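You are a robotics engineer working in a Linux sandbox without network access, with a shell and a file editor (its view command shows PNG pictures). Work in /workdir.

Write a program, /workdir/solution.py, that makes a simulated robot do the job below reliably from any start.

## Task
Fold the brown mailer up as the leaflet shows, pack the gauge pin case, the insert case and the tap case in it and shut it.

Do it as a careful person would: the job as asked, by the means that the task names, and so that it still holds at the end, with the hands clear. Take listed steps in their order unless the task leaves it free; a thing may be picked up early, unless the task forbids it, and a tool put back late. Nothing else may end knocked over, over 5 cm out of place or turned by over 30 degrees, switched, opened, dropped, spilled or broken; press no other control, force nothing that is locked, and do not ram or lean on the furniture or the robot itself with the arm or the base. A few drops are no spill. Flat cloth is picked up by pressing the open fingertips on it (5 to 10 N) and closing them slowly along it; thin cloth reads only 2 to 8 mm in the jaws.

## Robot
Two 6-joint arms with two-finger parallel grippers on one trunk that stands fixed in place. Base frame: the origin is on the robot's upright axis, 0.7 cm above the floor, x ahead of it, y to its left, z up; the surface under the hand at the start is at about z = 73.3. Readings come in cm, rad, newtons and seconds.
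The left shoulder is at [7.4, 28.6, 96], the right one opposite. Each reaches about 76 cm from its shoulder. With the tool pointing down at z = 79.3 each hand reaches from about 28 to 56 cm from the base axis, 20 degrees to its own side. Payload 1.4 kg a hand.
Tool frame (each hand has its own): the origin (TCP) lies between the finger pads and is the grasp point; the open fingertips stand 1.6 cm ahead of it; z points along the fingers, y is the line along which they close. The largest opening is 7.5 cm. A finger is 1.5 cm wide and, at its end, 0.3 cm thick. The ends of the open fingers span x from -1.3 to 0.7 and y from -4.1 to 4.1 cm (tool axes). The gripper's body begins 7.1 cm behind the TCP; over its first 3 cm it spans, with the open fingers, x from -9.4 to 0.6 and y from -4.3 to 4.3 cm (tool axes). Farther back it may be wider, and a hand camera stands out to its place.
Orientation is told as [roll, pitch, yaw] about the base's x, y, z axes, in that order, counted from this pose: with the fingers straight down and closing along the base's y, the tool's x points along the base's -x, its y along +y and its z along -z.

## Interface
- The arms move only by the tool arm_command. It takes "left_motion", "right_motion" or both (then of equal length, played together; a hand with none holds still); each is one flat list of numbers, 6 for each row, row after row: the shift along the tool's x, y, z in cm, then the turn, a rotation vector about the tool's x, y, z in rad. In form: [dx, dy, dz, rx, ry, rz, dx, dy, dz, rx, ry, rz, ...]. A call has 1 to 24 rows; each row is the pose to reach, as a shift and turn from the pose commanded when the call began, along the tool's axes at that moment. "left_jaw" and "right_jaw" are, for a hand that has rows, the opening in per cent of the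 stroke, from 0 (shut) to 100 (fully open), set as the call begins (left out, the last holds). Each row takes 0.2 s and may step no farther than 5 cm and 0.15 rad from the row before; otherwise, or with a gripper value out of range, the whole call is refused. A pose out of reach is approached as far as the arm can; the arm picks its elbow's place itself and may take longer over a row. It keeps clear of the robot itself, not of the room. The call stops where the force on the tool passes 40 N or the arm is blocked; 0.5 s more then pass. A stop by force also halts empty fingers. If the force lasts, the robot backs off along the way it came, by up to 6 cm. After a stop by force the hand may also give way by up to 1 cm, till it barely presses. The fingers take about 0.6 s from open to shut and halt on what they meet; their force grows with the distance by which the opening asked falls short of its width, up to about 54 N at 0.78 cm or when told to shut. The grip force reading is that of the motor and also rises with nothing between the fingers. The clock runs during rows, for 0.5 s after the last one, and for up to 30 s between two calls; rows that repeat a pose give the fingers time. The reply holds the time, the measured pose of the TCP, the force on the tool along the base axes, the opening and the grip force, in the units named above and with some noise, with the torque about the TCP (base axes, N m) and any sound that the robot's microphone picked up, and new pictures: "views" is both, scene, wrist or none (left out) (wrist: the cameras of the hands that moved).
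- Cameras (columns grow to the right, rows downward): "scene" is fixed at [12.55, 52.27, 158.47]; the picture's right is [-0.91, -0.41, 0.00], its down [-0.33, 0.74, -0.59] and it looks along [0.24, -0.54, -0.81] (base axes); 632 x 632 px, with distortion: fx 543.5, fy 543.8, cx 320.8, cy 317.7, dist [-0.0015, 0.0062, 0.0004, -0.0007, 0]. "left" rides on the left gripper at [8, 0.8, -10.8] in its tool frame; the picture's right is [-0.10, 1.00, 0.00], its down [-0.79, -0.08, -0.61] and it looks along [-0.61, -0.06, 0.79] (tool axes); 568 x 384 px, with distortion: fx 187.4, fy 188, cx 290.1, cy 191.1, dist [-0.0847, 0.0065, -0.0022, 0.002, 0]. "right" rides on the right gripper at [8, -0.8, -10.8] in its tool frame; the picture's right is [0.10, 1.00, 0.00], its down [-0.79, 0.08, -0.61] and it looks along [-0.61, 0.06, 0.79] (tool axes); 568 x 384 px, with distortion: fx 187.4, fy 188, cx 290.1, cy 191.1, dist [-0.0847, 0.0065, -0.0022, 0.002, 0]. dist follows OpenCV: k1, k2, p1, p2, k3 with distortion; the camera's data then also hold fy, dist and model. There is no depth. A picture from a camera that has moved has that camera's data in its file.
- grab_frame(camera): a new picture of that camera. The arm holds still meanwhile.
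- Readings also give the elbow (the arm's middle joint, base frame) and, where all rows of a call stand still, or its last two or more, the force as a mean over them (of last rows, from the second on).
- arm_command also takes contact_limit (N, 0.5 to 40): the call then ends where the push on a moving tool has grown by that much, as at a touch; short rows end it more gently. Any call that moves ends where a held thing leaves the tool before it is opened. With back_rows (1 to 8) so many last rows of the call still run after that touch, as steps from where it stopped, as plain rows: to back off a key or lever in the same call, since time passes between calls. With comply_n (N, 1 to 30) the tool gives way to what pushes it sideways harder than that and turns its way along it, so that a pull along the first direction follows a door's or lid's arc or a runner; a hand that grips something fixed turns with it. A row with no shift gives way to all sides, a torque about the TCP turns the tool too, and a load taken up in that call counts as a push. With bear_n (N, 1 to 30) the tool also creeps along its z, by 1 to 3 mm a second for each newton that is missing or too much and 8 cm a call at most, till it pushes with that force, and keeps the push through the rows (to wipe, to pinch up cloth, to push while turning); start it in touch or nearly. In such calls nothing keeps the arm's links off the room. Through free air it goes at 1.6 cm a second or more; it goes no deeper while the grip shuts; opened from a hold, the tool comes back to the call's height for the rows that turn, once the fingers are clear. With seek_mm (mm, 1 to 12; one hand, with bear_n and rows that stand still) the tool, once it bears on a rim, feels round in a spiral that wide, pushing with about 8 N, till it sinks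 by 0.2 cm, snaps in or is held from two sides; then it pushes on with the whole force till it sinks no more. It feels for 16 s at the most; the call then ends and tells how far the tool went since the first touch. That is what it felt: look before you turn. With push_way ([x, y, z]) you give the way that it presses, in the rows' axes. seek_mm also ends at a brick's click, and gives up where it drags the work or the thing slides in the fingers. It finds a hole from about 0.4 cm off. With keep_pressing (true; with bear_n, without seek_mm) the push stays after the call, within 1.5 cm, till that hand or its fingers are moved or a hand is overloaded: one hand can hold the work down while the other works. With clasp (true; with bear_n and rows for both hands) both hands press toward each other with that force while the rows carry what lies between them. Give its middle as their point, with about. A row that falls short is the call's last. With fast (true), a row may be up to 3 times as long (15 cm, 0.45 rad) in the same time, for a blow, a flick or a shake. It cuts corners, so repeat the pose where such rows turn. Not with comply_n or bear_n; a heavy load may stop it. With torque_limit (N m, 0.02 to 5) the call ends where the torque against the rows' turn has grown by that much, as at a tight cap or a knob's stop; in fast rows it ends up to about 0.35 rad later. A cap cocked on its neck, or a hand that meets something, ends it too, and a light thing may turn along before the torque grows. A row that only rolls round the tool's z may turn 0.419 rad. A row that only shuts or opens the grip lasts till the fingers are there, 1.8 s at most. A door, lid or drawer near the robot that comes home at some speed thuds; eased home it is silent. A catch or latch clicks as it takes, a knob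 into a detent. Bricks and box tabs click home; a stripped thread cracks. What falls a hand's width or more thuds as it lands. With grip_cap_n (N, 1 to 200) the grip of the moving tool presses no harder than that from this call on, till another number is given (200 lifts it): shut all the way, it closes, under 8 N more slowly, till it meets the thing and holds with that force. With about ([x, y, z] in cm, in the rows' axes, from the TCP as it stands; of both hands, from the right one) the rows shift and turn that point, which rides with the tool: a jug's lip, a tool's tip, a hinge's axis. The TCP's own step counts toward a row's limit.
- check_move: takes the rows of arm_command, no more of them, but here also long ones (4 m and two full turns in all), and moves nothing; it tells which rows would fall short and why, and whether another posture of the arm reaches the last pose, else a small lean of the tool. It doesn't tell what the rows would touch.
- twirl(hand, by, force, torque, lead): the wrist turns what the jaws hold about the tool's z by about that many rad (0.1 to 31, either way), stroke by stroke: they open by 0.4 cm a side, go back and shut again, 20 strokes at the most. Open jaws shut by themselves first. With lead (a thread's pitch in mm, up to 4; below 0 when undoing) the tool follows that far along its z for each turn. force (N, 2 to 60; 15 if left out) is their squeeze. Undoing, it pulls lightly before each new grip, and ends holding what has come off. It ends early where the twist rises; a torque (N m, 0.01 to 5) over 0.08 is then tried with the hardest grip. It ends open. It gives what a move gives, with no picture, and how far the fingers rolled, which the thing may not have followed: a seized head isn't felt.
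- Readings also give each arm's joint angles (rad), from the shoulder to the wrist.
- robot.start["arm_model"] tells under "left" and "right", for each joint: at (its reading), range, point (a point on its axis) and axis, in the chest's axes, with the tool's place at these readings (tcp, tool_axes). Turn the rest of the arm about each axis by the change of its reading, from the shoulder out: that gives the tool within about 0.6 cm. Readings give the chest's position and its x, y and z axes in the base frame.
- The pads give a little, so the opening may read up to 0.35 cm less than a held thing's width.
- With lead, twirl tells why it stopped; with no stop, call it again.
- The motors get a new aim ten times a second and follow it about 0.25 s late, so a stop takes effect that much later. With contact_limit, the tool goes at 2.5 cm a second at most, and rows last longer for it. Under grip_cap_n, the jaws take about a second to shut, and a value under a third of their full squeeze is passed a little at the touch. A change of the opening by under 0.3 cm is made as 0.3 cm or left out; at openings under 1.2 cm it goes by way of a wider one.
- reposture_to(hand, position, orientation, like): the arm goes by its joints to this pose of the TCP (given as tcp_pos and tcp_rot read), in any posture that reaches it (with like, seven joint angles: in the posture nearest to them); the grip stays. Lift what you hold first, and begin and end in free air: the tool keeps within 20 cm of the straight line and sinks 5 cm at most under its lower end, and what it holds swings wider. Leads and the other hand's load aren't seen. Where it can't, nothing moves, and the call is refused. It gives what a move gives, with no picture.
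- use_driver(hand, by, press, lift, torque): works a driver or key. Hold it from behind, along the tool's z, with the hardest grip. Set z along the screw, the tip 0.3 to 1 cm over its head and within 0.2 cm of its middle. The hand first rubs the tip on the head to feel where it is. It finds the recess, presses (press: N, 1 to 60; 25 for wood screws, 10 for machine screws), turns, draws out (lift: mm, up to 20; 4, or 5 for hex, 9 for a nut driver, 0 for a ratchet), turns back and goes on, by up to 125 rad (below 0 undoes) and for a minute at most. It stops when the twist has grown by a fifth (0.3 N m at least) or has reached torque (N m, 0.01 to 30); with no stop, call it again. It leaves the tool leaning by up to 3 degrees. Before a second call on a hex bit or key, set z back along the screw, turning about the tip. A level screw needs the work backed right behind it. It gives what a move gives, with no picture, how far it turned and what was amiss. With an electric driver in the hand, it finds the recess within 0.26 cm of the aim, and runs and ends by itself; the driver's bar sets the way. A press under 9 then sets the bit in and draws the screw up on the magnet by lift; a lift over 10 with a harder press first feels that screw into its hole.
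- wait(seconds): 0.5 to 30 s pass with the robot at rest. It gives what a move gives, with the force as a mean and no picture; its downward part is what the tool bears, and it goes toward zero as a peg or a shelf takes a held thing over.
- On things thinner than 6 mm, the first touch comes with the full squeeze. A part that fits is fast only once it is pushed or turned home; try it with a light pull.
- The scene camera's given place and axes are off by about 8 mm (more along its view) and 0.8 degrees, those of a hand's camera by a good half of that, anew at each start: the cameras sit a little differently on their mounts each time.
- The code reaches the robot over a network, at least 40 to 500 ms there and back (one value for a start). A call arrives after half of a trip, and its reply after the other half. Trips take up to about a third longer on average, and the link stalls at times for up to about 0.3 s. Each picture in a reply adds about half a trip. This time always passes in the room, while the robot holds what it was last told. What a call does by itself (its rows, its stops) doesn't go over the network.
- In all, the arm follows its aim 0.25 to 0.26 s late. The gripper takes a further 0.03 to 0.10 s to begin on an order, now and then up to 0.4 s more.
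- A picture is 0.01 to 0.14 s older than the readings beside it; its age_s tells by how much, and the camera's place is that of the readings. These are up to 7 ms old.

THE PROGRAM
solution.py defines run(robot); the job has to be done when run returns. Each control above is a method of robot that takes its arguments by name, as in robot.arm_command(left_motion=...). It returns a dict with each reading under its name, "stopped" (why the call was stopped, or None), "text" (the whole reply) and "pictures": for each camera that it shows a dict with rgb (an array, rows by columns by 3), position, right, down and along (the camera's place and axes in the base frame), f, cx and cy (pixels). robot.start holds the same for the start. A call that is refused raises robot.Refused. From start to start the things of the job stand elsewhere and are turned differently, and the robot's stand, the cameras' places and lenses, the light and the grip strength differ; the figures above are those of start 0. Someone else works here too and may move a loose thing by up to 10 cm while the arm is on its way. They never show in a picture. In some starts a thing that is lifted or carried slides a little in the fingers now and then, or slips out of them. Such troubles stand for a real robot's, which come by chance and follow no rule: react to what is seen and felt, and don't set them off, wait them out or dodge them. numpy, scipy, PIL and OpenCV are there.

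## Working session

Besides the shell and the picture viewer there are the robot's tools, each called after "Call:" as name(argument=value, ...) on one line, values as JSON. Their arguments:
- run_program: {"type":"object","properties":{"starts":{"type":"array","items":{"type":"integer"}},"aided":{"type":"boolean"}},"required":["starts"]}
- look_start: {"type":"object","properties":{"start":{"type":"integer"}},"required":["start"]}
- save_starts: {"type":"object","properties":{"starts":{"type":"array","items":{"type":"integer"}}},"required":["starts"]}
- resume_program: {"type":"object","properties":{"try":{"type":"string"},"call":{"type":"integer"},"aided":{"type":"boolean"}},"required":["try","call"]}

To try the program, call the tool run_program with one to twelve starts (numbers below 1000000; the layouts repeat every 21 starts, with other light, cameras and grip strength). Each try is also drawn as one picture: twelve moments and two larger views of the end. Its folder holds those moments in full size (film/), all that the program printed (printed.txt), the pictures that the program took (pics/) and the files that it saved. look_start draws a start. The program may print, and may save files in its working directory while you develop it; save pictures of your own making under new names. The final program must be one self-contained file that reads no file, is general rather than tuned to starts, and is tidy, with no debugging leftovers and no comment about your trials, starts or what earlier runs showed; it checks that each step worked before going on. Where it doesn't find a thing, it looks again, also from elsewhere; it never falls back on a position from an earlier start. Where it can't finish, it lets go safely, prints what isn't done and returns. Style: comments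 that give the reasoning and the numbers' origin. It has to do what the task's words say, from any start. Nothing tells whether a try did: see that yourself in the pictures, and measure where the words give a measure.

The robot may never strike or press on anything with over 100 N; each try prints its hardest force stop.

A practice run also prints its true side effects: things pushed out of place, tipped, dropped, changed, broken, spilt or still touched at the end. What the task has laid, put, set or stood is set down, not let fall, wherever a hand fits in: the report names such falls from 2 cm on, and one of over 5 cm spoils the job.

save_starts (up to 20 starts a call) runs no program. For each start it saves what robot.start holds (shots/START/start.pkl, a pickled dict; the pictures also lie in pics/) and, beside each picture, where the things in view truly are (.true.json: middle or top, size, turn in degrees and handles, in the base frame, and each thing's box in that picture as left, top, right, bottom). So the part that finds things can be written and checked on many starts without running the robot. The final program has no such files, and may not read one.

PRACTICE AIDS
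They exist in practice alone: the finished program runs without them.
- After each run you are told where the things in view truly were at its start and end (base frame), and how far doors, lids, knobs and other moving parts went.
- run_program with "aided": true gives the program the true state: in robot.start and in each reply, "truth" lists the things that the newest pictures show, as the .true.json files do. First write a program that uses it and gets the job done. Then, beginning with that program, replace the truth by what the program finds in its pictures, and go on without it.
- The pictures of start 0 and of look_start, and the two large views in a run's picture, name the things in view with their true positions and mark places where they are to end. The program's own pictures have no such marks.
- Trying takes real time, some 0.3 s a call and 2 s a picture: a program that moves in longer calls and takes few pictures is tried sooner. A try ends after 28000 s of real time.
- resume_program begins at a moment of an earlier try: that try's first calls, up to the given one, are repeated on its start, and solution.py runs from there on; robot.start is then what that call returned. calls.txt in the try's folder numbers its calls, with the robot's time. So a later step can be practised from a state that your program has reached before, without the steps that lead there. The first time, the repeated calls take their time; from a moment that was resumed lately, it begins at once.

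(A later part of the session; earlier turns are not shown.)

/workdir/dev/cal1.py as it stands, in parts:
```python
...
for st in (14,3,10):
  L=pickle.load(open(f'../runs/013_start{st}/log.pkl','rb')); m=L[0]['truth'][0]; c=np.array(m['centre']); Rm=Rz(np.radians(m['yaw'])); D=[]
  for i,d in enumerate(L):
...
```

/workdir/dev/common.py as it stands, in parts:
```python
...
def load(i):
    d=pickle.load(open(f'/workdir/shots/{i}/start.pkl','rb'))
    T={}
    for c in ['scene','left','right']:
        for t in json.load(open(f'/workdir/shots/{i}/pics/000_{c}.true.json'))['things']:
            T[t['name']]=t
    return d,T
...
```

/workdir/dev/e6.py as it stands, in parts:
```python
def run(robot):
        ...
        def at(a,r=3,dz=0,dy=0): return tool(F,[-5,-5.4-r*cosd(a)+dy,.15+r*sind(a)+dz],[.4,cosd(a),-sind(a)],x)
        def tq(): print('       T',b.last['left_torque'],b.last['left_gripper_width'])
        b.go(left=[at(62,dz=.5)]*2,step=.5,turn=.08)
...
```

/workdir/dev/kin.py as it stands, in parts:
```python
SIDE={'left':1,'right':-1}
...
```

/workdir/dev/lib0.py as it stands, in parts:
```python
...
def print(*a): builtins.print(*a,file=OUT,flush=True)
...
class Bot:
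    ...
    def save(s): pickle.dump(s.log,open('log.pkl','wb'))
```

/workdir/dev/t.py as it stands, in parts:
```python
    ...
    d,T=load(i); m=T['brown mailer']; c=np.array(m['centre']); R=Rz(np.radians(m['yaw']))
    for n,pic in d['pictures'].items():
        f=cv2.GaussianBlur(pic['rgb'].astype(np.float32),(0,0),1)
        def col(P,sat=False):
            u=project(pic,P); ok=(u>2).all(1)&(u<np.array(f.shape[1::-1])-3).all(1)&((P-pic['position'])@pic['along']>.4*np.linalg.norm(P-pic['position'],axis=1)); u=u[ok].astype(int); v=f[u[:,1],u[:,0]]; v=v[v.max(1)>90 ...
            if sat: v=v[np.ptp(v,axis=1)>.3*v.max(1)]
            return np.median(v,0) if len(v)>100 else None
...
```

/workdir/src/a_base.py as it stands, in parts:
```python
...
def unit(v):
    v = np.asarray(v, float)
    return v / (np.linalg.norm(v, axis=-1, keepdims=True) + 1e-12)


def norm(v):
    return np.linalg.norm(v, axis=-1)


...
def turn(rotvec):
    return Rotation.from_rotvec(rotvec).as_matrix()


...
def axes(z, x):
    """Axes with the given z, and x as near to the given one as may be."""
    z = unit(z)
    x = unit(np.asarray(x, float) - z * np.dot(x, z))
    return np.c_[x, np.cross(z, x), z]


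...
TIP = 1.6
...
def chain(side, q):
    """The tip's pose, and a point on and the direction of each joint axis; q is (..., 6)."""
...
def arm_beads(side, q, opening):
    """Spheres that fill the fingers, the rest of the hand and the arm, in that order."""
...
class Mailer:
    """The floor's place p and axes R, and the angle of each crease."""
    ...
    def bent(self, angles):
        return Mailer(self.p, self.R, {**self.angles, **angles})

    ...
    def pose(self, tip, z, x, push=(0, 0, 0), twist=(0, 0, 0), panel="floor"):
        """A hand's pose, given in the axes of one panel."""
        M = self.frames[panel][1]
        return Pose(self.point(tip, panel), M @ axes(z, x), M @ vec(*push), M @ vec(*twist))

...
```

```bash
cd /workdir/src && cat > b_vision.py <<'EOF'


# ------------------------------------------------------------------ pictures

GRID = 4   # every fourth pixel is enough to compare areas


def sample(image, uv):
    """The image at the pixels uv (..., 2); zero beyond its border."""
    flat = np.clip(uv, -9, 3000).astype(np.float32).reshape(-1, 2)
    count = len(flat)
    rows = np.resize(flat, (count // 1024 + 1, 1024, 2))
    values = cv2.remap(image, rows, None, cv2.INTER_LINEAR)
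    return values.reshape((-1,) + image.shape[2:])[:count].reshape(uv.shape[:-1] + image.shape[2:])


class View:
    """One picture, its camera, and how much each pixel looks like card."""

    def __init__(self, name, picture, grey=None):
        self.name, self.rgb = name, picture["rgb"]
        self.p = np.array(picture["position"], float)
        self.R = axes(picture["along"], picture["right"])
        self.f = vec(picture["f"], picture.get("fy", picture["f"]))
        self.centre = vec(picture["cx"], picture["cy"])
        self.dist = np.array(picture.get("dist", np.zeros(5)), float)
        logs = np.log(cv2.GaussianBlur(self.rgb.astype(np.float32), (0, 0), 0.8) + 8)
        self.light = logs.mean(-1)
        tint = logs[..., :2] - logs[..., 1:]
        self.grey = self.commonest_tint(tint) if grey is None else grey
        self.red, self.yellow = np.moveaxis(tint - self.grey, -1, 0)
        # Against the grey bench, card has 0.2 to 0.7 more log(red / blue), whatever the light.
        self.card = np.clip((self.red + self.yellow) / 0.33, 0, 1) * (self.red > -0.15)
        rows, columns = self.light.shape
        self.pixels = np.stack(np.meshgrid(np.arange(0, columns, GRID), np.arange(0, rows, GRID)), -1)

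    def commonest_tint(self, tint):
        """The camera's colour cast: the bench is the commonest bright, nearly grey thing."""
        pale = tint[(self.light > 4.7) & (norm(tint) < 0.16)]
        if len(pale) < 500:
            return np.zeros(2, np.float32)
        grey = np.median(pale, 0)
        for _ in range(3):
            grey = np.median(pale[norm(pale - grey) <= np.median(norm(pale - grey))], 0)
        return grey

    def project(self, points):
        local = (points - self.p) @ self.R
        x, y = np.moveaxis(local[..., :2] / np.maximum(local[..., 2:], 0.05), -1, 0)
        k1, k2, p1, p2, _ = self.dist
        r2 = np.minimum(x * x + y * y, 9)
        gain = 1 + k1 * r2 + k2 * r2 * r2 + np.clip(2 * p1 * y + 2 * p2 * x, -0.1, 0.1)
        return np.stack([x * gain + p2 * r2, y * gain + p1 * r2], -1) * self.f + self.centre

    def rays(self, uv):
        flat = ((uv - self.centre) / self.f).reshape(-1, 1, 2)
        xy = cv2.undistortPointsIter(flat, np.eye(3), self.dist, None, None, (cv2.TERM_CRITERIA_COUNT, 12, 0))
        return unit(np.c_[xy[:, 0], np.ones(len(xy))] @ self.R.T).reshape(uv.shape[:-1] + (3,))

    def on_level(self, rays, z):
        """Where rays meet the level z; very far off if they don't."""
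        return self.p + rays * ((z - self.p[2]) / np.minimum(rays[..., 2:], -1e-3))

    def mask_out(self, spheres, bench):
        """Marks what the robot hides, and weighs each pixel: +1 card, -1 no card, 0 unknown."""
        self.grid = self.rays(self.pixels)
        offset = spheres[:, :3] - self.p
        far, radius = norm(offset), spheres[:, 3] + 0.4 + 0.012 * norm(offset)
        seen = (far > radius + 0.5) & (offset @ self.R[:, 2] > 1)
        limit = np.sqrt(1 - (radius[seen] / far[seen]) ** 2)
        self.clear = np.float32(~(self.grid @ unit(offset[seen]).T > limit).any(-1))
        vote = np.clip(4 * self.card[::GRID, ::GRID] - 2, -1, 1)
        # Beyond the bench much is brown: the floor, pallets, the leaflet's drawings.
        vote[(vote > 0) & ~bench.holds(self.on_level(self.grid, bench.z))] *= 0.1
        self.vote = vote * self.clear * (self.light[::GRID, ::GRID] > 3.3)


def panel_masks():
    masks = np.zeros((len(NAMES), 600, 600), np.uint8)
    for mask, panel in zip(masks, PANELS.values()):
        cv2.fillPoly(mask, [np.int32(np.round(panel.outline[:, :2] * 10 + 300))], 1)
    return masks.astype(bool)


def outline_samples():
    """Points every 6 mm along the cut edges and creases: place, outward normal, panel, is-crease."""
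    rows = []
    for index, (name, panel) in enumerate(PANELS.items()):
        children = [k for k, child in enumerate(PANELS.values()) if child.parent == name]
        for a, b in zip(panel.outline, np.roll(panel.outline, -1, 0)):
            along = unit(b - a)
            outward = np.cross(along, UP)
            for at in np.arange(0.3, norm(b - a) - 0.15, 0.6):
                point = a + along * at
                x, y, _ = np.int32((point + 0.3 * outward) * 10 + 300)
                if not PANEL_MASKS[children, y, x].any():
                    rows.append((*point, *outward, index, abs(point @ panel.outward - panel.crease) < 0.01))
    rows = np.array(rows)
    return rows[:, :3], rows[:, 3:6], rows[:, 6].astype(int), rows[:, 7] > 0


def carried_by(crease):
    """Which panels swing with a crease."""
    def hangs_on(name):
        return name == crease or (name is not None and hangs_on(PANELS[name].parent))
    return np.array([hangs_on(name) for name in NAMES])


PANEL_MASKS = panel_masks()
EDGE_POINT, EDGE_OUT, EDGE_PANEL, EDGE_IS_CREASE = outline_samples()
CARRIED = {name: carried_by(name) for name in CREASES}
EVERY_PANEL = np.ones(len(NAMES), bool)


def card_depth(mailer, origin, rays, panels=EVERY_PANEL):
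    """How far each ray goes before it meets one of the panels."""
    depth = np.full(len(rays), np.inf)
    for k in np.flatnonzero(panels):
        start, way = (origin - mailer.origins[k]) @ mailer.axes[k], rays @ mailer.axes[k]
        far = -start[2] / (way[:, 2] + 1e-12)
        x, y = np.clip((start[:2] + way[:, :2] * far[:, None]) * 10 + 300.5, 0, 599).astype(int).T
        depth = np.where(PANEL_MASKS[k, y, x] & (far > 0) & (far < depth), far, depth)
    return depth


Edges = namedtuple("Edges", "point uv normal across panel silhouette")


def visible_edges(mailer, view, panels=EVERY_PANEL):
    """The mailer's edges as a camera should see them."""
    angle = np.array([0] + [mailer.angles[name] for name in CREASES])[EDGE_PANEL]
    keep = panels[EDGE_PANEL] & (~EDGE_IS_CREASE | (abs(angle) > 30))
    panel = EDGE_PANEL[keep]
    M = mailer.axes[panel]
    point = mailer.origins[panel] + np.einsum("nij,nj->ni", M, EDGE_POINT[keep])
    outward = np.einsum("nij,nj->ni", M, EDGE_OUT[keep])
    face, along, sight = M[:, :, 2], np.cross(M[:, :, 2], outward), unit(point - view.p)
    across = unit(np.cross(along, sight))
    across *= np.sign((across * outward).sum(-1, keepdims=True))
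    # A cut edge shows by its outer corner, a crease where the card's near face ends.
    corner = np.where(EDGE_IS_CREASE[keep], -(face * sight).sum(-1), (face * across).sum(-1))
    far = norm(point - view.p)
    depth = card_depth(mailer, view.p, np.r_[sight, unit(point + 0.55 * across - view.p)])
    point = point + HALF_CARD * np.sign(corner)[:, None] * face
    uv = view.project(point)
    tangent = view.project(point + 0.05 * along) - uv
    normal = unit(tangent[:, ::-1] * [1, -1])
    normal *= np.sign(((view.project(point + 0.05 * across) - uv) * normal).sum(-1, keepdims=True))
    seen = (depth[:len(far)] > far - 0.25) & (sample(view.clear, uv / GRID) > 0.99) & (sight @ view.R[:, 2] > 0.4)
    return Edges(*(part[seen] for part in (point, uv, normal, across, panel, np.isinf(depth[len(far):]))))


def edge_strength(view, edges, reach):
    """How much like the expected edge the picture looks, pixel by pixel across each edge."""
    steps = np.arange(-reach - 1, reach + 2)
    line = edges.uv[:, None] + steps[:, None] * edges.normal[:, None]
    aside = 2.0 * edges.normal[:, None, ::-1] * [1, -1]
    uv = np.stack([line - aside, line, line + aside])
    card, light = sample(view.card, uv).mean(0), sample(view.light, uv).mean(0)
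    clear = sample(view.clear, uv / GRID).min(0) > 0.99
    colour = (card[:, :-2] - card[:, 2:]) / 0.3 * edges.silhouette[:, None]
    shade = abs(light[:, :-2] - light[:, 2:]) / 0.2
    # Where the colour changes it alone counts: flutes and shadows make false steps in the shade.
    strength = np.where(colour.max(1, keepdims=True, initial=0) > 0.7, colour, shade)
    return strength * (clear[:, :-2] & clear[:, 2:])


def fingertip_pixel(view, pose, opening, sign):
    """Where one fingertip's corner shows: the best match of a dark wedge near its nominal place."""
    wedge = vec((0.55, 0.03, 0), (0.55, 0.2, 0), (0.6, 0.65, -2.4), (-2.8, 0, -2.4), (-0.7, 0, -0.15))
    uv = view.project(pose.p + ((wedge + [0, opening / 2, 0]) * [1, sign, 1]) @ pose.R.T)
    zoom, half, reach = 4, 8, 18
    template = np.ones((2 * half * zoom + 1,) * 2, np.float32)
    cv2.fillConvexPoly(template, cv2.convexHull(np.int32(np.round((uv - uv[0] + half) * zoom))), 0)
    ticks = np.arange(-(half + reach) * zoom, (half + reach) * zoom + 1) / zoom
    patch = sample(np.exp(view.light), uv[0] + np.stack(np.meshgrid(ticks, ticks), -1))
    match = cv2.matchTemplate(patch, cv2.GaussianBlur(template, (0, 0), zoom), cv2.TM_CCOEFF_NORMED)
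    _, score, _, at = cv2.minMaxLoc(match)
    return uv[0] + np.array(at) / zoom - reach, score


# ------------------------------------------------------------------ keeping track

class Bench:
    """The work top: its height, its near edge (x = edge + slope * y), and its free depth."""

    def __init__(self):
        self.z, self.edge, self.slope, self.depth = 74.0, 15.0, 0.0, 65.0

    def inward(self, points):
        return points[..., 0] - self.edge - self.slope * points[..., 1]

    def holds(self, points):
        return (self.inward(points) > 1) & (self.inward(points) < self.depth) & (abs(points[..., 1]) < 65)


def spans(**sizes):
    ends = np.cumsum(list(sizes.values()))
    return {name: np.arange(end - size, end) for (name, size), end in zip(sizes.items(), ends)}


class Tracker:
    """A Kalman filter over all that the pictures can tell.

    It holds each arm's joint offsets (a steady part, and one that drifts with the posture), how
    each camera sits, the bench's height, and the mailer's pose and crease angles.
    """

    AT = spans(left_offset=6, left_drift=6, left_mount=6, right_offset=6, right_drift=6, right_mount=6,
               scene=6, bench=1, place=3, lift=3, creases=len(CREASES))
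    DRIFT = np.radians(vec(0.12, 0.15, 0.15, 0.25, 0.25, 0.3))

    def __init__(self, start, poses):
        self.bench = Bench()
        self.grey, self.given, self.posture = {}, {}, {}
        for name, picture in start["pictures"].items():
            view = View(name, picture)
            p, R = poses[name][:2] if name in SIDE else (np.zeros(3), np.eye(3))
            self.given[name] = ((view.p - p) @ R, R.T @ view.R)
        # The spreads are those that the robot's description names.
        arm = np.r_[np.radians([0.7, 0.7, 0.7, 1.8, 1.8, 1.8]), self.DRIFT, [0.5] * 3, [0.007] * 3]
        spread = np.r_[arm, arm, [1.0] * 3, [0.014] * 3, 1.0, np.full(6 + len(CREASES), 0.002)]
        self.x = np.zeros(len(spread))
        self.x[self.AT["bench"]] = self.bench.z
        self.P = np.diag(spread ** 2)
        self.refresh()

    def part(self, name):
        return self.x[self.AT[name]]

    def offset(self, side):
        """True joint angles minus their readings."""
        return self.part(side + "_offset") + self.part(side + "_drift")

    def refresh(self):
        (x, y, yaw), (lift, roll, pitch) = self.part("place"), self.part("lift")
        self.bench.z = self.part("bench")[0]
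        self.mailer = Mailer(vec(x, y, self.bench.z + HALF_CARD + lift), turn([roll, pitch, 0]) @ turn(yaw * UP),
                             dict(zip(CREASES, np.degrees(self.part("creases")))))

    def reset(self, index, value, spread):
        self.x[index] = value
        self.P[index, :] = self.P[:, index] = 0
        self.P[index, index] = np.square(spread)
        self.refresh()

    def crease_index(self, name):
        return self.AT["creases"][CREASES.index(name)]

    def assume(self, angles, spread=3.0):
        for name, angle in angles.items():
            self.reset(self.crease_index(name), np.radians(angle), np.radians(spread))

    def moved_to(self, side, q):
        """The drift is forgotten over about a radian of joint travel."""
        keep = np.exp(-norm(q - self.posture.get(side, q)))
        at = self.AT[side + "_drift"]
        self.posture[side] = q
        self.x[at] *= keep
        self.P[at, :] *= keep
        self.P[:, at] *= keep
        self.P[at, at] += (1 - keep ** 2) * self.DRIFT ** 2

    def aim(self, view):
        """Puts a view's camera where it is believed to be. Returns the state's entries that move
        it, and for each the twist (turn, shift of the origin) that it gives the camera."""
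        p, R = self.given[view.name]
        if view.name in SIDE:
            arm = chain(view.name, view.q + self.offset(view.name))
            error, pivot, M = self.part(view.name + "_mount"), arm.p, arm.R
            view.p = pivot + M @ turn(error[3:]) @ (p + error[:3])
        else:
            error, M = self.part("scene"), np.eye(3)
            view.p = pivot = p + error[:3]
        view.R = M @ turn(error[3:]) @ R
        twists = np.r_[np.c_[np.zeros((3, 3)), M.T], np.c_[M.T, np.cross(pivot, M.T)]]
        if view.name not in SIDE:
            return self.AT["scene"], twists
        joints = np.c_[arm.axes, np.cross(arm.points, arm.axes)]
        return np.concatenate([self.AT[view.name + k] for k in ("_offset", "_drift", "_mount")]), \
            np.r_[joints, joints, twists]

    def view(self, name, picture, spheres):
        view = View(name, picture, self.grey.get(name))
        view.q = self.posture.get(name)
        self.aim(view)
        view.mask_out(spheres, self.bench)
        return view

    def find_fingertips(self, view, opening):
        """The open fingertips, a known way apart, show where the camera sits on its hand."""
        self.aim(view)
        arm = chain(view.name, view.q + self.offset(view.name))
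        found, scores = zip(*(fingertip_pixel(view, arm, opening, sign) for sign in (1, -1)))
        if min(scores) < 0.9:
            return None
        corners = arm.p + vec((0.55, opening / 2 + 0.03, 0), (0.55, -opening / 2 - 0.03, 0)) @ arm.R.T
        off_ray = [np.eye(3) - np.outer(ray, ray) for ray in view.rays(np.array(found))]
        camera = np.linalg.solve(sum(off_ray), sum(M @ corner for M, corner in zip(off_ray, corners)))
        return self.part(view.name + "_mount")[:3] + (camera - view.p) @ arm.R

    def search_place(self, views, shift, swing, panels=EVERY_PANEL):
        """Slides and turns the mailer by up to so much, till card is inside its outline and
        none outside. Returns the agreement, 1 at best."""
        mailer, rng = self.mailer, np.random.default_rng(0)
        probes = []
        for view in views:
            clear, view.clear = view.clear, np.ones_like(view.clear)
            edges = visible_edges(mailer, view, panels)
            view.clear = clear
            point, across = edges.point[edges.silhouette][::2], edges.across[edges.silhouette][::2]
            probes.append((view, point - mailer.p, across))
        span = vec(shift, shift, swing)
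        tries = np.r_[np.zeros((1, 3)), rng.uniform(-1, 1, (int(min(300 + 600 * shift * swing, 6000)), 3)) * span]
        for gap in (2.0, 1.2, 0.7, 0.4):
            spin = turn(tries[:, 2:] * UP)
            score, weight = 0.0, 40.0
            for view, point, across in probes:
                inside, outside = (sample(view.vote, view.project(
                    (point + way * gap * across) @ spin.transpose(0, 2, 1) + mailer.p + (tries * [1, 1, 0])[:, None]
                ) / GRID) for way in (-1, 1))
                score += (inside - outside).sum(-1)
                weight += (abs(inside) + abs(outside)).sum(-1)
            order = np.argsort(-score + 4 * np.square(tries / span).sum(-1))
            best, agreement = tries[order[:12]], (score / weight)[order[0]]
            tries = np.r_[best, np.repeat(best, 25, 0) + rng.normal(0, gap / 2, (300, 3)) * [1, 1, 0.07]]
        self.x[self.AT["place"]] += best[0]
        self.refresh()
        return agreement

    def scan_crease(self, views, creases, low, high):
        """Sets creases (all to one angle) so that what they carry agrees best with the pictures."""
        moving = CARRIED[creases[0]]
        angles = np.arange(low, high + 1, 3.0)
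        scores = np.zeros(len(angles))
        shapes = [self.mailer.bent(dict.fromkeys(creases, angle)) for angle in angles]
        corners = np.concatenate([shape.point(PANELS[name].outline, name)
                                  for shape in shapes[::4] + shapes[-1:] for name in np.array(NAMES)[moving]])
        for view in views:
            rays, vote = view.rays(view.pixels).reshape(-1, 3), view.vote.ravel()
            middle = unit(unit(corners - view.p).mean(0))
            near = (vote != 0) & (rays @ middle > (unit(corners - view.p) @ middle).min() - 0.005)
            rays, vote = rays[near], vote[near]
            free = np.isinf(card_depth(self.mailer, view.p, rays, ~moving))
            cell = (GRID * norm(corners - view.p).mean() / view.f[0]) ** 2
            for k, shape in enumerate(shapes):
                scores[k] += cell * vote[free][np.isfinite(card_depth(shape, view.p, rays[free], moving))].sum()
                strength = edge_strength(view, visible_edges(shape, view, moving), 2).max(1, initial=0)
                scores[k] += 0.6 * (np.minimum(strength, 1) - 0.5).sum()
        self.scores = angles, scores
        self.assume(dict.fromkeys(creases, angles[np.argmax(scores)]), 4.0)

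    def fit(self, views, reaches=(0.8, 0.5, 0.3, 0.25)):
        """Pulls the whole state to the edges found within so many cm of the expected ones.
        Returns the share of the outline that was found."""
        prior, known = self.x.copy(), np.linalg.inv(self.P)
        for reach in reaches:
            H, g = known.copy(), known @ (prior - self.x)
            matched, expected = 0, 1
            for view in views:
                index, twists = self.aim(view)
                edges = visible_edges(self.mailer, view)
                if len(edges.uv) < 5:
                    continue
                miss, found = self.edge_misses(view, edges, reach)
                # Each edge point's motion across its line of sight, for each entry of the state.
                lever = np.c_[np.cross(edges.point, edges.across), edges.across]
                J = np.zeros((len(miss), len(self.x)))
                J[:, index] = -lever @ twists.T
                self.fill_mailer_columns(J, edges)
                # Neighbouring points err alike, so each counts as a ninth of a measurement.
                error = np.hypot(0.05, 0.5 * norm(edges.point - view.p) / view.f[0]) * np.where(edges.silhouette, 1, 2)
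                weight = found / (1 + (miss / np.maximum(reach / 3, error)) ** 2) / (3 * error) ** 2
                H += J.T @ (J * weight[:, None])
                g += J.T @ (weight * miss)
                matched += (found & edges.silhouette & (abs(miss) < 0.2)).sum()
                expected += edges.silhouette.sum()
            self.x += np.linalg.solve(H, g)
            self.refresh()
        self.P = np.linalg.inv(H)
        for view in views:
            self.aim(view)
        return matched / expected

    @staticmethod
    def edge_misses(view, edges, reach):
        """How far (cm) across each expected edge the best real one lies, and whether there is one."""
        scale = ((view.project(edges.point + 0.05 * edges.across) - edges.uv) * edges.normal).sum(-1) / 0.05
        limit = np.clip(reach * scale, 2.5, 30)
        steps = np.arange(-int(limit.max()) - 1, int(limit.max()) + 2)
        strength = edge_strength(view, edges, steps[-1])
        at = np.argmax(strength * np.maximum(1 - 0.5 * (steps / limit[:, None]) ** 2, 0) * (abs(steps) <= limit[:, None]), 1)
        rows, at = np.arange(len(at)), np.clip(at, 1, len(steps) - 2)
        before, peak, after = (strength[rows, at + k] for k in (-1, 0, 1))
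        fraction = np.clip((after - before) / np.maximum(4 * peak - 2 * before - 2 * after, 1e-3), -1, 1)
        return (steps[at] + fraction) / scale, peak > 0.5

    def fill_mailer_columns(self, J, edges):
        mailer = self.mailer
        moment = np.cross(edges.point - mailer.p, edges.across)
        J[:, self.AT["bench"]] = edges.across[:, 2:]
        J[:, self.AT["place"]] = np.c_[edges.across[:, :2], moment[:, 2]]
        J[:, self.AT["lift"]] = np.c_[edges.across[:, 2], moment[:, :2]]
        for name in CREASES:
            panel = PANELS[name]
            axis = mailer.frames[name][1] @ vec(panel.outward[1], -panel.outward[0], 0)
            on = CARRIED[name][edges.panel]
            arm = edges.point[on] - mailer.point(panel.outward * panel.crease, name)
            J[on, self.crease_index(name)] = np.cross(arm, edges.across[on]) @ axis
EOF
cd ../dev && cat > env.py <<'EOF'
import pickle,glob,sys,time,os
from PIL import Image
for f in sorted(glob.glob('/workdir/src/[a-y]_*.py')): exec(compile(open(f).read(),f,'exec'))
np.set_printoptions(precision=2,suppress=True,linewidth=200)
def rq(d,h): return np.delete(d[h+'_joint angles'],2)
def rpose(d,h):
    R=Rotation.from_euler('xyz',d[h+'_tcp_rot']).as_matrix()@np.diag([-1.,1,-1]); return Pose(d[h+'_tcp_pos']+TIP*R[:,2],R)
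def mkviews(t,d):
    for h in SIDE: t.moved_to(h,rq(d,h))
    sp=np.vstack([arm_beads(h,rq(d,h)+t.offset(h),d[h+'_gripper_width']) for h in SIDE])
    return [t.view(n,p,sp) for n,p in d.get('pictures',{}).items()]
def overlay(m,v,mask=True):
    im=(255*(v.rgb/255)**.8).astype('uint8')
    if mask: im[::GRID,::GRID][v.clear<.5]=(0,160,255)
    e=visible_edges(m,v)
    for u,s in zip(e.uv,e.silhouette): cv2.circle(im,tuple(np.round(u).astype(int)),1,(255,0,0) if s else (0,0,255),-1)
    return im
def sheet(ims,cols,f='/workdir/tmp/a.png'):
    w=max(i.shape[1] for i in ims); rows=[ims[k:k+cols] for k in range(0,len(ims),cols)]
    W=Image.new('RGB',(w*cols,sum(max(i.shape[0] for i in r) for r in rows))); y=0
    for r in rows:
        for k,i in enumerate(r): W.paste(Image.fromarray(i),(k*w,y))
        y+=max(i.shape[0] for i in r)
    W.save(f)
EOF
cat > cal3.py <<'EOF'
exec(open('env.py').read())
ims=[]; M=[]
for st in (14,3,10):
    L=pickle.load(open(f'../runs/013_start{st}/log.pkl','rb')); m=L[0]['truth'][0]
    t=Tracker(L[0],{h:rpose(L[0],h) for h in SIDE})
    for h in SIDE:
        S=[t.find_fingertips(v,d[h+'_gripper_width']) for d in L if d[h+'_gripper_width']>7.3 for v in mkviews(t,d) if v.name==h]; n=len(S); S=np.array([s for s in S if s is not None])
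        print(st,h,n,len(S),np.median(S,0),S.std(0)); t.reset(t.AT[h+'_mount'][:3],np.median(S,0),float(sys.argv[1]))
    t.reset(t.AT['place'],[41,8,0],[2,2,.1]); V=mkviews(t,L[0]); t0=time.time()
    a=t.search_place(V,18,np.pi); print('search',round(a,2),t.mailer.p,np.degrees(t.mailer.yaw).round(1),m['centre'],m['yaw'],round(time.time()-t0,1))
    t.grey={v.name:v.grey for v in V}; J={h:[] for h in SIDE}; sh=[]; t0=time.time()
    for i,d in enumerate(L):
        V=mkviews(t,d)
        if not V: continue
        tip=lambda h:(chain(h,rq(d,h)+t.offset(h)).p-t.mailer.p)@t.mailer.R
        b={h:tip(h) for h in SIDE}; sh.append(t.fit(V,(2.5,1.5,1,.6,.4,.25,.25) if i<4 else (1.2,.8,.5,.3,.25)))
        for v in V:
            if v.name in SIDE:
                J[v.name].append(norm(tip(v.name)-b[v.name])); e=visible_edges(t.mailer,v); mi,fo=t.edge_misses(v,e,.35); ok=fo&e.silhouette&(abs(e.across[:,2])<.6)
                M.append(np.c_[((e.point-t.mailer.p)@t.mailer.R)[ok,:2],mi[ok],e.across[ok,2]])
        if i==2: ims+=[overlay(t.mailer,v) for v in V]
    print(np.array(sh),round(time.time()-t0,1)); print(t.mailer.p,np.degrees(t.mailer.yaw).round(1))
    for h in SIDE: print('  ',np.array(J[h]),np.degrees(t.part(h+'_offset')).round(1),t.part(h+'_mount')[:3],np.degrees(t.part(h+'_mount')[3:]).round(1))
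sheet(ims[:4],2); np.save('../tmp/miss.npy',np.vstack(M))
EOF
python3 cal3.py 0.08
```

```text
14 left 7 7 [-0.63  0.12  0.43] [0.02 0.   0.04]
14 right 7 6 [ 0.04 -0.61  0.2 ] [0.01 0.01 0.04]
search 0.54 [47.39 -2.91 74.15] -109.2 [46.9, -3.1, 74.6] -109.0 0.3
[0.96 0.95 0.93 0.97 0.95 0.97 0.92 0.94 0.95 0.94 0.97 0.95 0.95 0.95 0.94 0.96 0.97 0.97 0.98] 1.1
[46.83 -2.77 74.6 ] -108.9
   [0.41 0.15 0.26 0.22 0.16 0.1  0.17 0.11 0.04 0.06 0.08 0.09 0.1  0.16 0.12 0.09 0.24 0.08 0.16] [-1.  -0.   0.1  1.  -0.8 -0.7] [-0.58  0.15  0.31] [-0.1 -0.6 -0. ]
   [0.31 0.25 0.06 0.32 0.2  0.09 0.11 0.1  0.13 0.05 0.18 0.12 0.07 0.08 0.11 0.2  0.21 0.08 0.1 ] [ 0.2 -0.3  0.2 -0.3 -0.1  0.3] [ 0.11 -0.62  0.05] [-0.   0.2  0. ]
3 left 7 2 [-0.14 -0.07 -0.03] [0.01 0.   0.01]
3 right 7 6 [-0.6  -0.28 -0.45] [0.02 0.01 0.03]
search 0.19 [40.92 -1.63 74.15] -108.0 [42.0, 0.8, 74.2] -110.0 0.3
[0.94 0.92 0.92 0.95 0.87 0.91 0.92 0.93 0.92 0.97 0.92 0.9  0.94 0.9  0.96 0.95 0.87 0.95 0.94] 1.2
[41.51  0.96 74.2 ] -109.8
   [2.16 0.65 0.38 0.19 0.1  0.12 0.04 0.21 0.15 0.05 0.22 0.05 0.15 0.15 0.25 0.24 0.1  0.03 0.21] [0.7 0.1 0.  1.2 2.9 0.4] [-0.12 -0.04 -0.12] [ 0.  -0.2 -0.1]
   [2.56 0.93 0.75 0.09 0.1  0.02 0.08 0.1  0.29 0.26 0.16 0.25 0.21 0.17 0.08 0.18 0.12 0.04 0.1 ] [ 0.4 -0.2  0.3  0.5  0.7 -1.1] [-0.57 -0.28 -0.56] [ 0.4 -0.4 -0. ]
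10 left 7 7 [ 0.37  0.49 -0.58] [0.03 0.01 0.04]
10 right 7 6 [0.53 0.04 0.12] [0.01 0.   0.03]
search 0.21 [43.83  3.26 74.15] -69.2 [42.4, 4.8, 73.7] -71.0 0.3
[0.65 0.48 0.97 0.97 0.93 0.96 0.95 0.61 0.97 0.93 0.92 0.96 0.92 0.68 0.95 0.95 0.96 0.97 0.91] 1.1
[41.22  5.12 73.58] -70.4
   [1.48 0.51 0.25 0.09 0.75 0.28 0.18 0.3  0.23 0.17 0.19 0.14 0.1  0.2  0.14 0.37 0.21 0.17 0.31] [-0.8 -0.   0.7  2.9 -0.1 -0.4] [ 0.44  0.48 -0.7 ] [-0.3 -0.3  0. ]
   [3.71 0.08 0.31 0.09 0.06 0.17 0.3  0.27 0.13 0.11 0.18 0.1  0.14 0.07 0.2  0.2  0.13 0.21 0.17] [ 1.5  0.1  0.3  1.3  1.8 -2.5] [ 0.64  0.04 -0.06] [-0.1 -0.1 -0.1]
```

```bash
cd /workdir/dev
python3 cal3.py 0.4 | grep -v search | sed 's/^   \[[^]]*\]//' | grep -v '^\[0'; python3 cal3.py 0.08 >/dev/null; python3 - <<'EOF'
import numpy as np
M=np.load('/workdir/tmp/miss.npy'); x=abs(M[:,0]); y=M[:,1]
K=np.round(np.c_[x,y]/.6).astype(int); out=[]
for k in np.unique(K,axis=0):
    s=(K==k).all(1)
    if s.sum()>25: out.append((y[s].mean(),x[s].mean(),np.median(M[s,2])))
print(' '.join(f'({b:.1f},{a:.1f}):{c*100:.0f}' for a,b,c in sorted(out)))
for lo in (-.6,-.3,0,.3): s=(M[:,3]>lo)&(M[:,3]<lo+.3); print(lo,np.median(M[s,2]))
EOF
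```

```text
14 left 7 7 [-0.63  0.12  0.43] [0.02 0.   0.04]
14 right 7 6 [ 0.04 -0.61  0.2 ] [0.01 0.01 0.04]
[46.76 -2.76 74.74] -108.9
 [-0.9  0.   0.   1.1 -0.8 -0.6] [-0.52  0.14  0.15] [-0.1 -0.6  0. ]
 [ 0.3 -0.2  0.1 -0.2 -0.1  0.4] [ 0.15 -0.62 -0.12] [-0.   0.2  0. ]
3 left 7 2 [-0.14 -0.07 -0.03] [0.01 0.   0.01]
3 right 7 6 [-0.6  -0.28 -0.45] [0.02 0.01 0.03]
[41.45  0.95 74.3 ] -109.7
 [ 0.8  0.1 -0.   1.2  2.9  0.5] [-0.1  -0.03 -0.22] [ 0.  -0.2 -0. ]
 [ 0.5 -0.1  0.2  0.6  0.7 -1.1] [-0.55 -0.28 -0.7 ] [ 0.4 -0.4 -0.1]
10 left 7 7 [ 0.37  0.49 -0.58] [0.03 0.01 0.04]
10 right 7 6 [0.53 0.04 0.12] [0.01 0.   0.03]
[41.16  5.09 73.83] -70.4
 [-0.7 -0.   0.6  3.1 -0.2 -0.3] [ 0.46  0.5  -0.9 ] [-0.3 -0.3  0. ]
 [ 1.6  0.2  0.   1.6  1.8 -2.4] [ 0.74  0.06 -0.33] [-0.1 -0.1 -0.1]
(9.2,-11.2):-1 (8.6,-11.2):1 (5.0,-11.2):1 (8.0,-11.2):1 (4.4,-11.2):1 (6.2,-11.2):1 (5.6,-11.2):1 (6.8,-11.2):1 (7.4,-11.2):1 (3.8,-11.2):1 (3.2,-11.2):1 (2.0,-11.2):0 (1.4,-11.2):-1 (2.6,-11.2):1 (9.8,-11.1):0 (10.2,-11.0):-3 (10.7,-11.0):-5 (11.3,-11.0):-5 (1.0,-10.9):-1 (12.0,-10.8):-6 (12.6,-10.6):-7 (12.8,-10.5):-3 (0.6,-10.4):1 (0.3,-10.3):-3 (13.3,-10.2):-7 (13.8,-10.0):-9 (14.4,-9.5):-8 (14.5,-8.8):1 (14.5,-8.2):2 (14.5,-7.6):2 (14.5,-7.0):2 (14.5,-6.4):-0 (14.9,-5.5):4 (15.6,-5.3):5 (16.0,-5.2):2 (16.7,-5.1):0 (17.3,-5.1):-1 (17.9,-5.0):-0 (18.5,-5.0):0 (19.1,-5.0):1 (19.7,-4.9):1 (20.3,-4.9):1 (20.9,-4.9):2 (21.5,-4.8):3 (22.0,-4.5):2 (22.0,-3.9):12 (22.3,-3.3):-1 (22.3,-2.8):-1 (22.2,-2.4):-2 (22.0,-1.7):11 (22.0,-1.2):3 (22.0,-0.6):2 (22.0,0.0):2 (22.0,0.6):2 (22.0,1.2):3 (21.9,1.7):13 (22.3,2.4):-2 (22.3,2.9):-1 (22.2,3.3):-1 (22.0,4.0):13 (22.0,4.6):2 (21.5,4.8):2 (20.9,4.9):3 (20.3,4.9):3 (19.7,4.9):2 (19.1,5.0):2 (18.5,5.0):1 (17.9,5.0):1 (17.3,5.1):1 (16.7,5.1):1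 (16.0,5.2):4 (15.7,5.3):4 (14.6,5.5):5 (15.0,5.5):4 (14.5,6.3):-2 (14.5,6.8):1 (14.5,7.4):1 (14.5,8.0):1 (14.5,8.6):1 (14.5,9.2):-1 (14.3,9.6):-12 (13.8,10.0):-10 (13.2,10.3):-7 (12.6,10.6):-6 (11.9,10.9):-6 (11.3,11.0):-6 (10.7,11.0):-5 (10.1,11.0):-4 (9.6,11.8):6 (10.1,12.0):3 (10.6,12.3):-1 (11.0,12.6):0 (11.5,13.0):-2 (11.9,13.4):-3 (12.1,13.8):0 (12.6,14.5):0 (13.0,15.0):0 (13.2,15.5):3 (13.6,16.6):-1 (13.6,17.2):-0 (13.6,17.8):0 (13.6,18.4):0 (13.6,19.0):-0 (10.8,20.3):0 (8.3,22.2):3 (8.3,22.8):-3 (8.3,23.4):-4 (8.2,24.0):-3 (8.2,24.6):-3 (8.1,25.4):-12 (8.0,25.7):-9 (7.6,26.3):-14
-0.6 0.004260340963090048
-0.3 0.0069026318306203835
0 0.0021625839442197207
0.3 -0.006307828314081149
```

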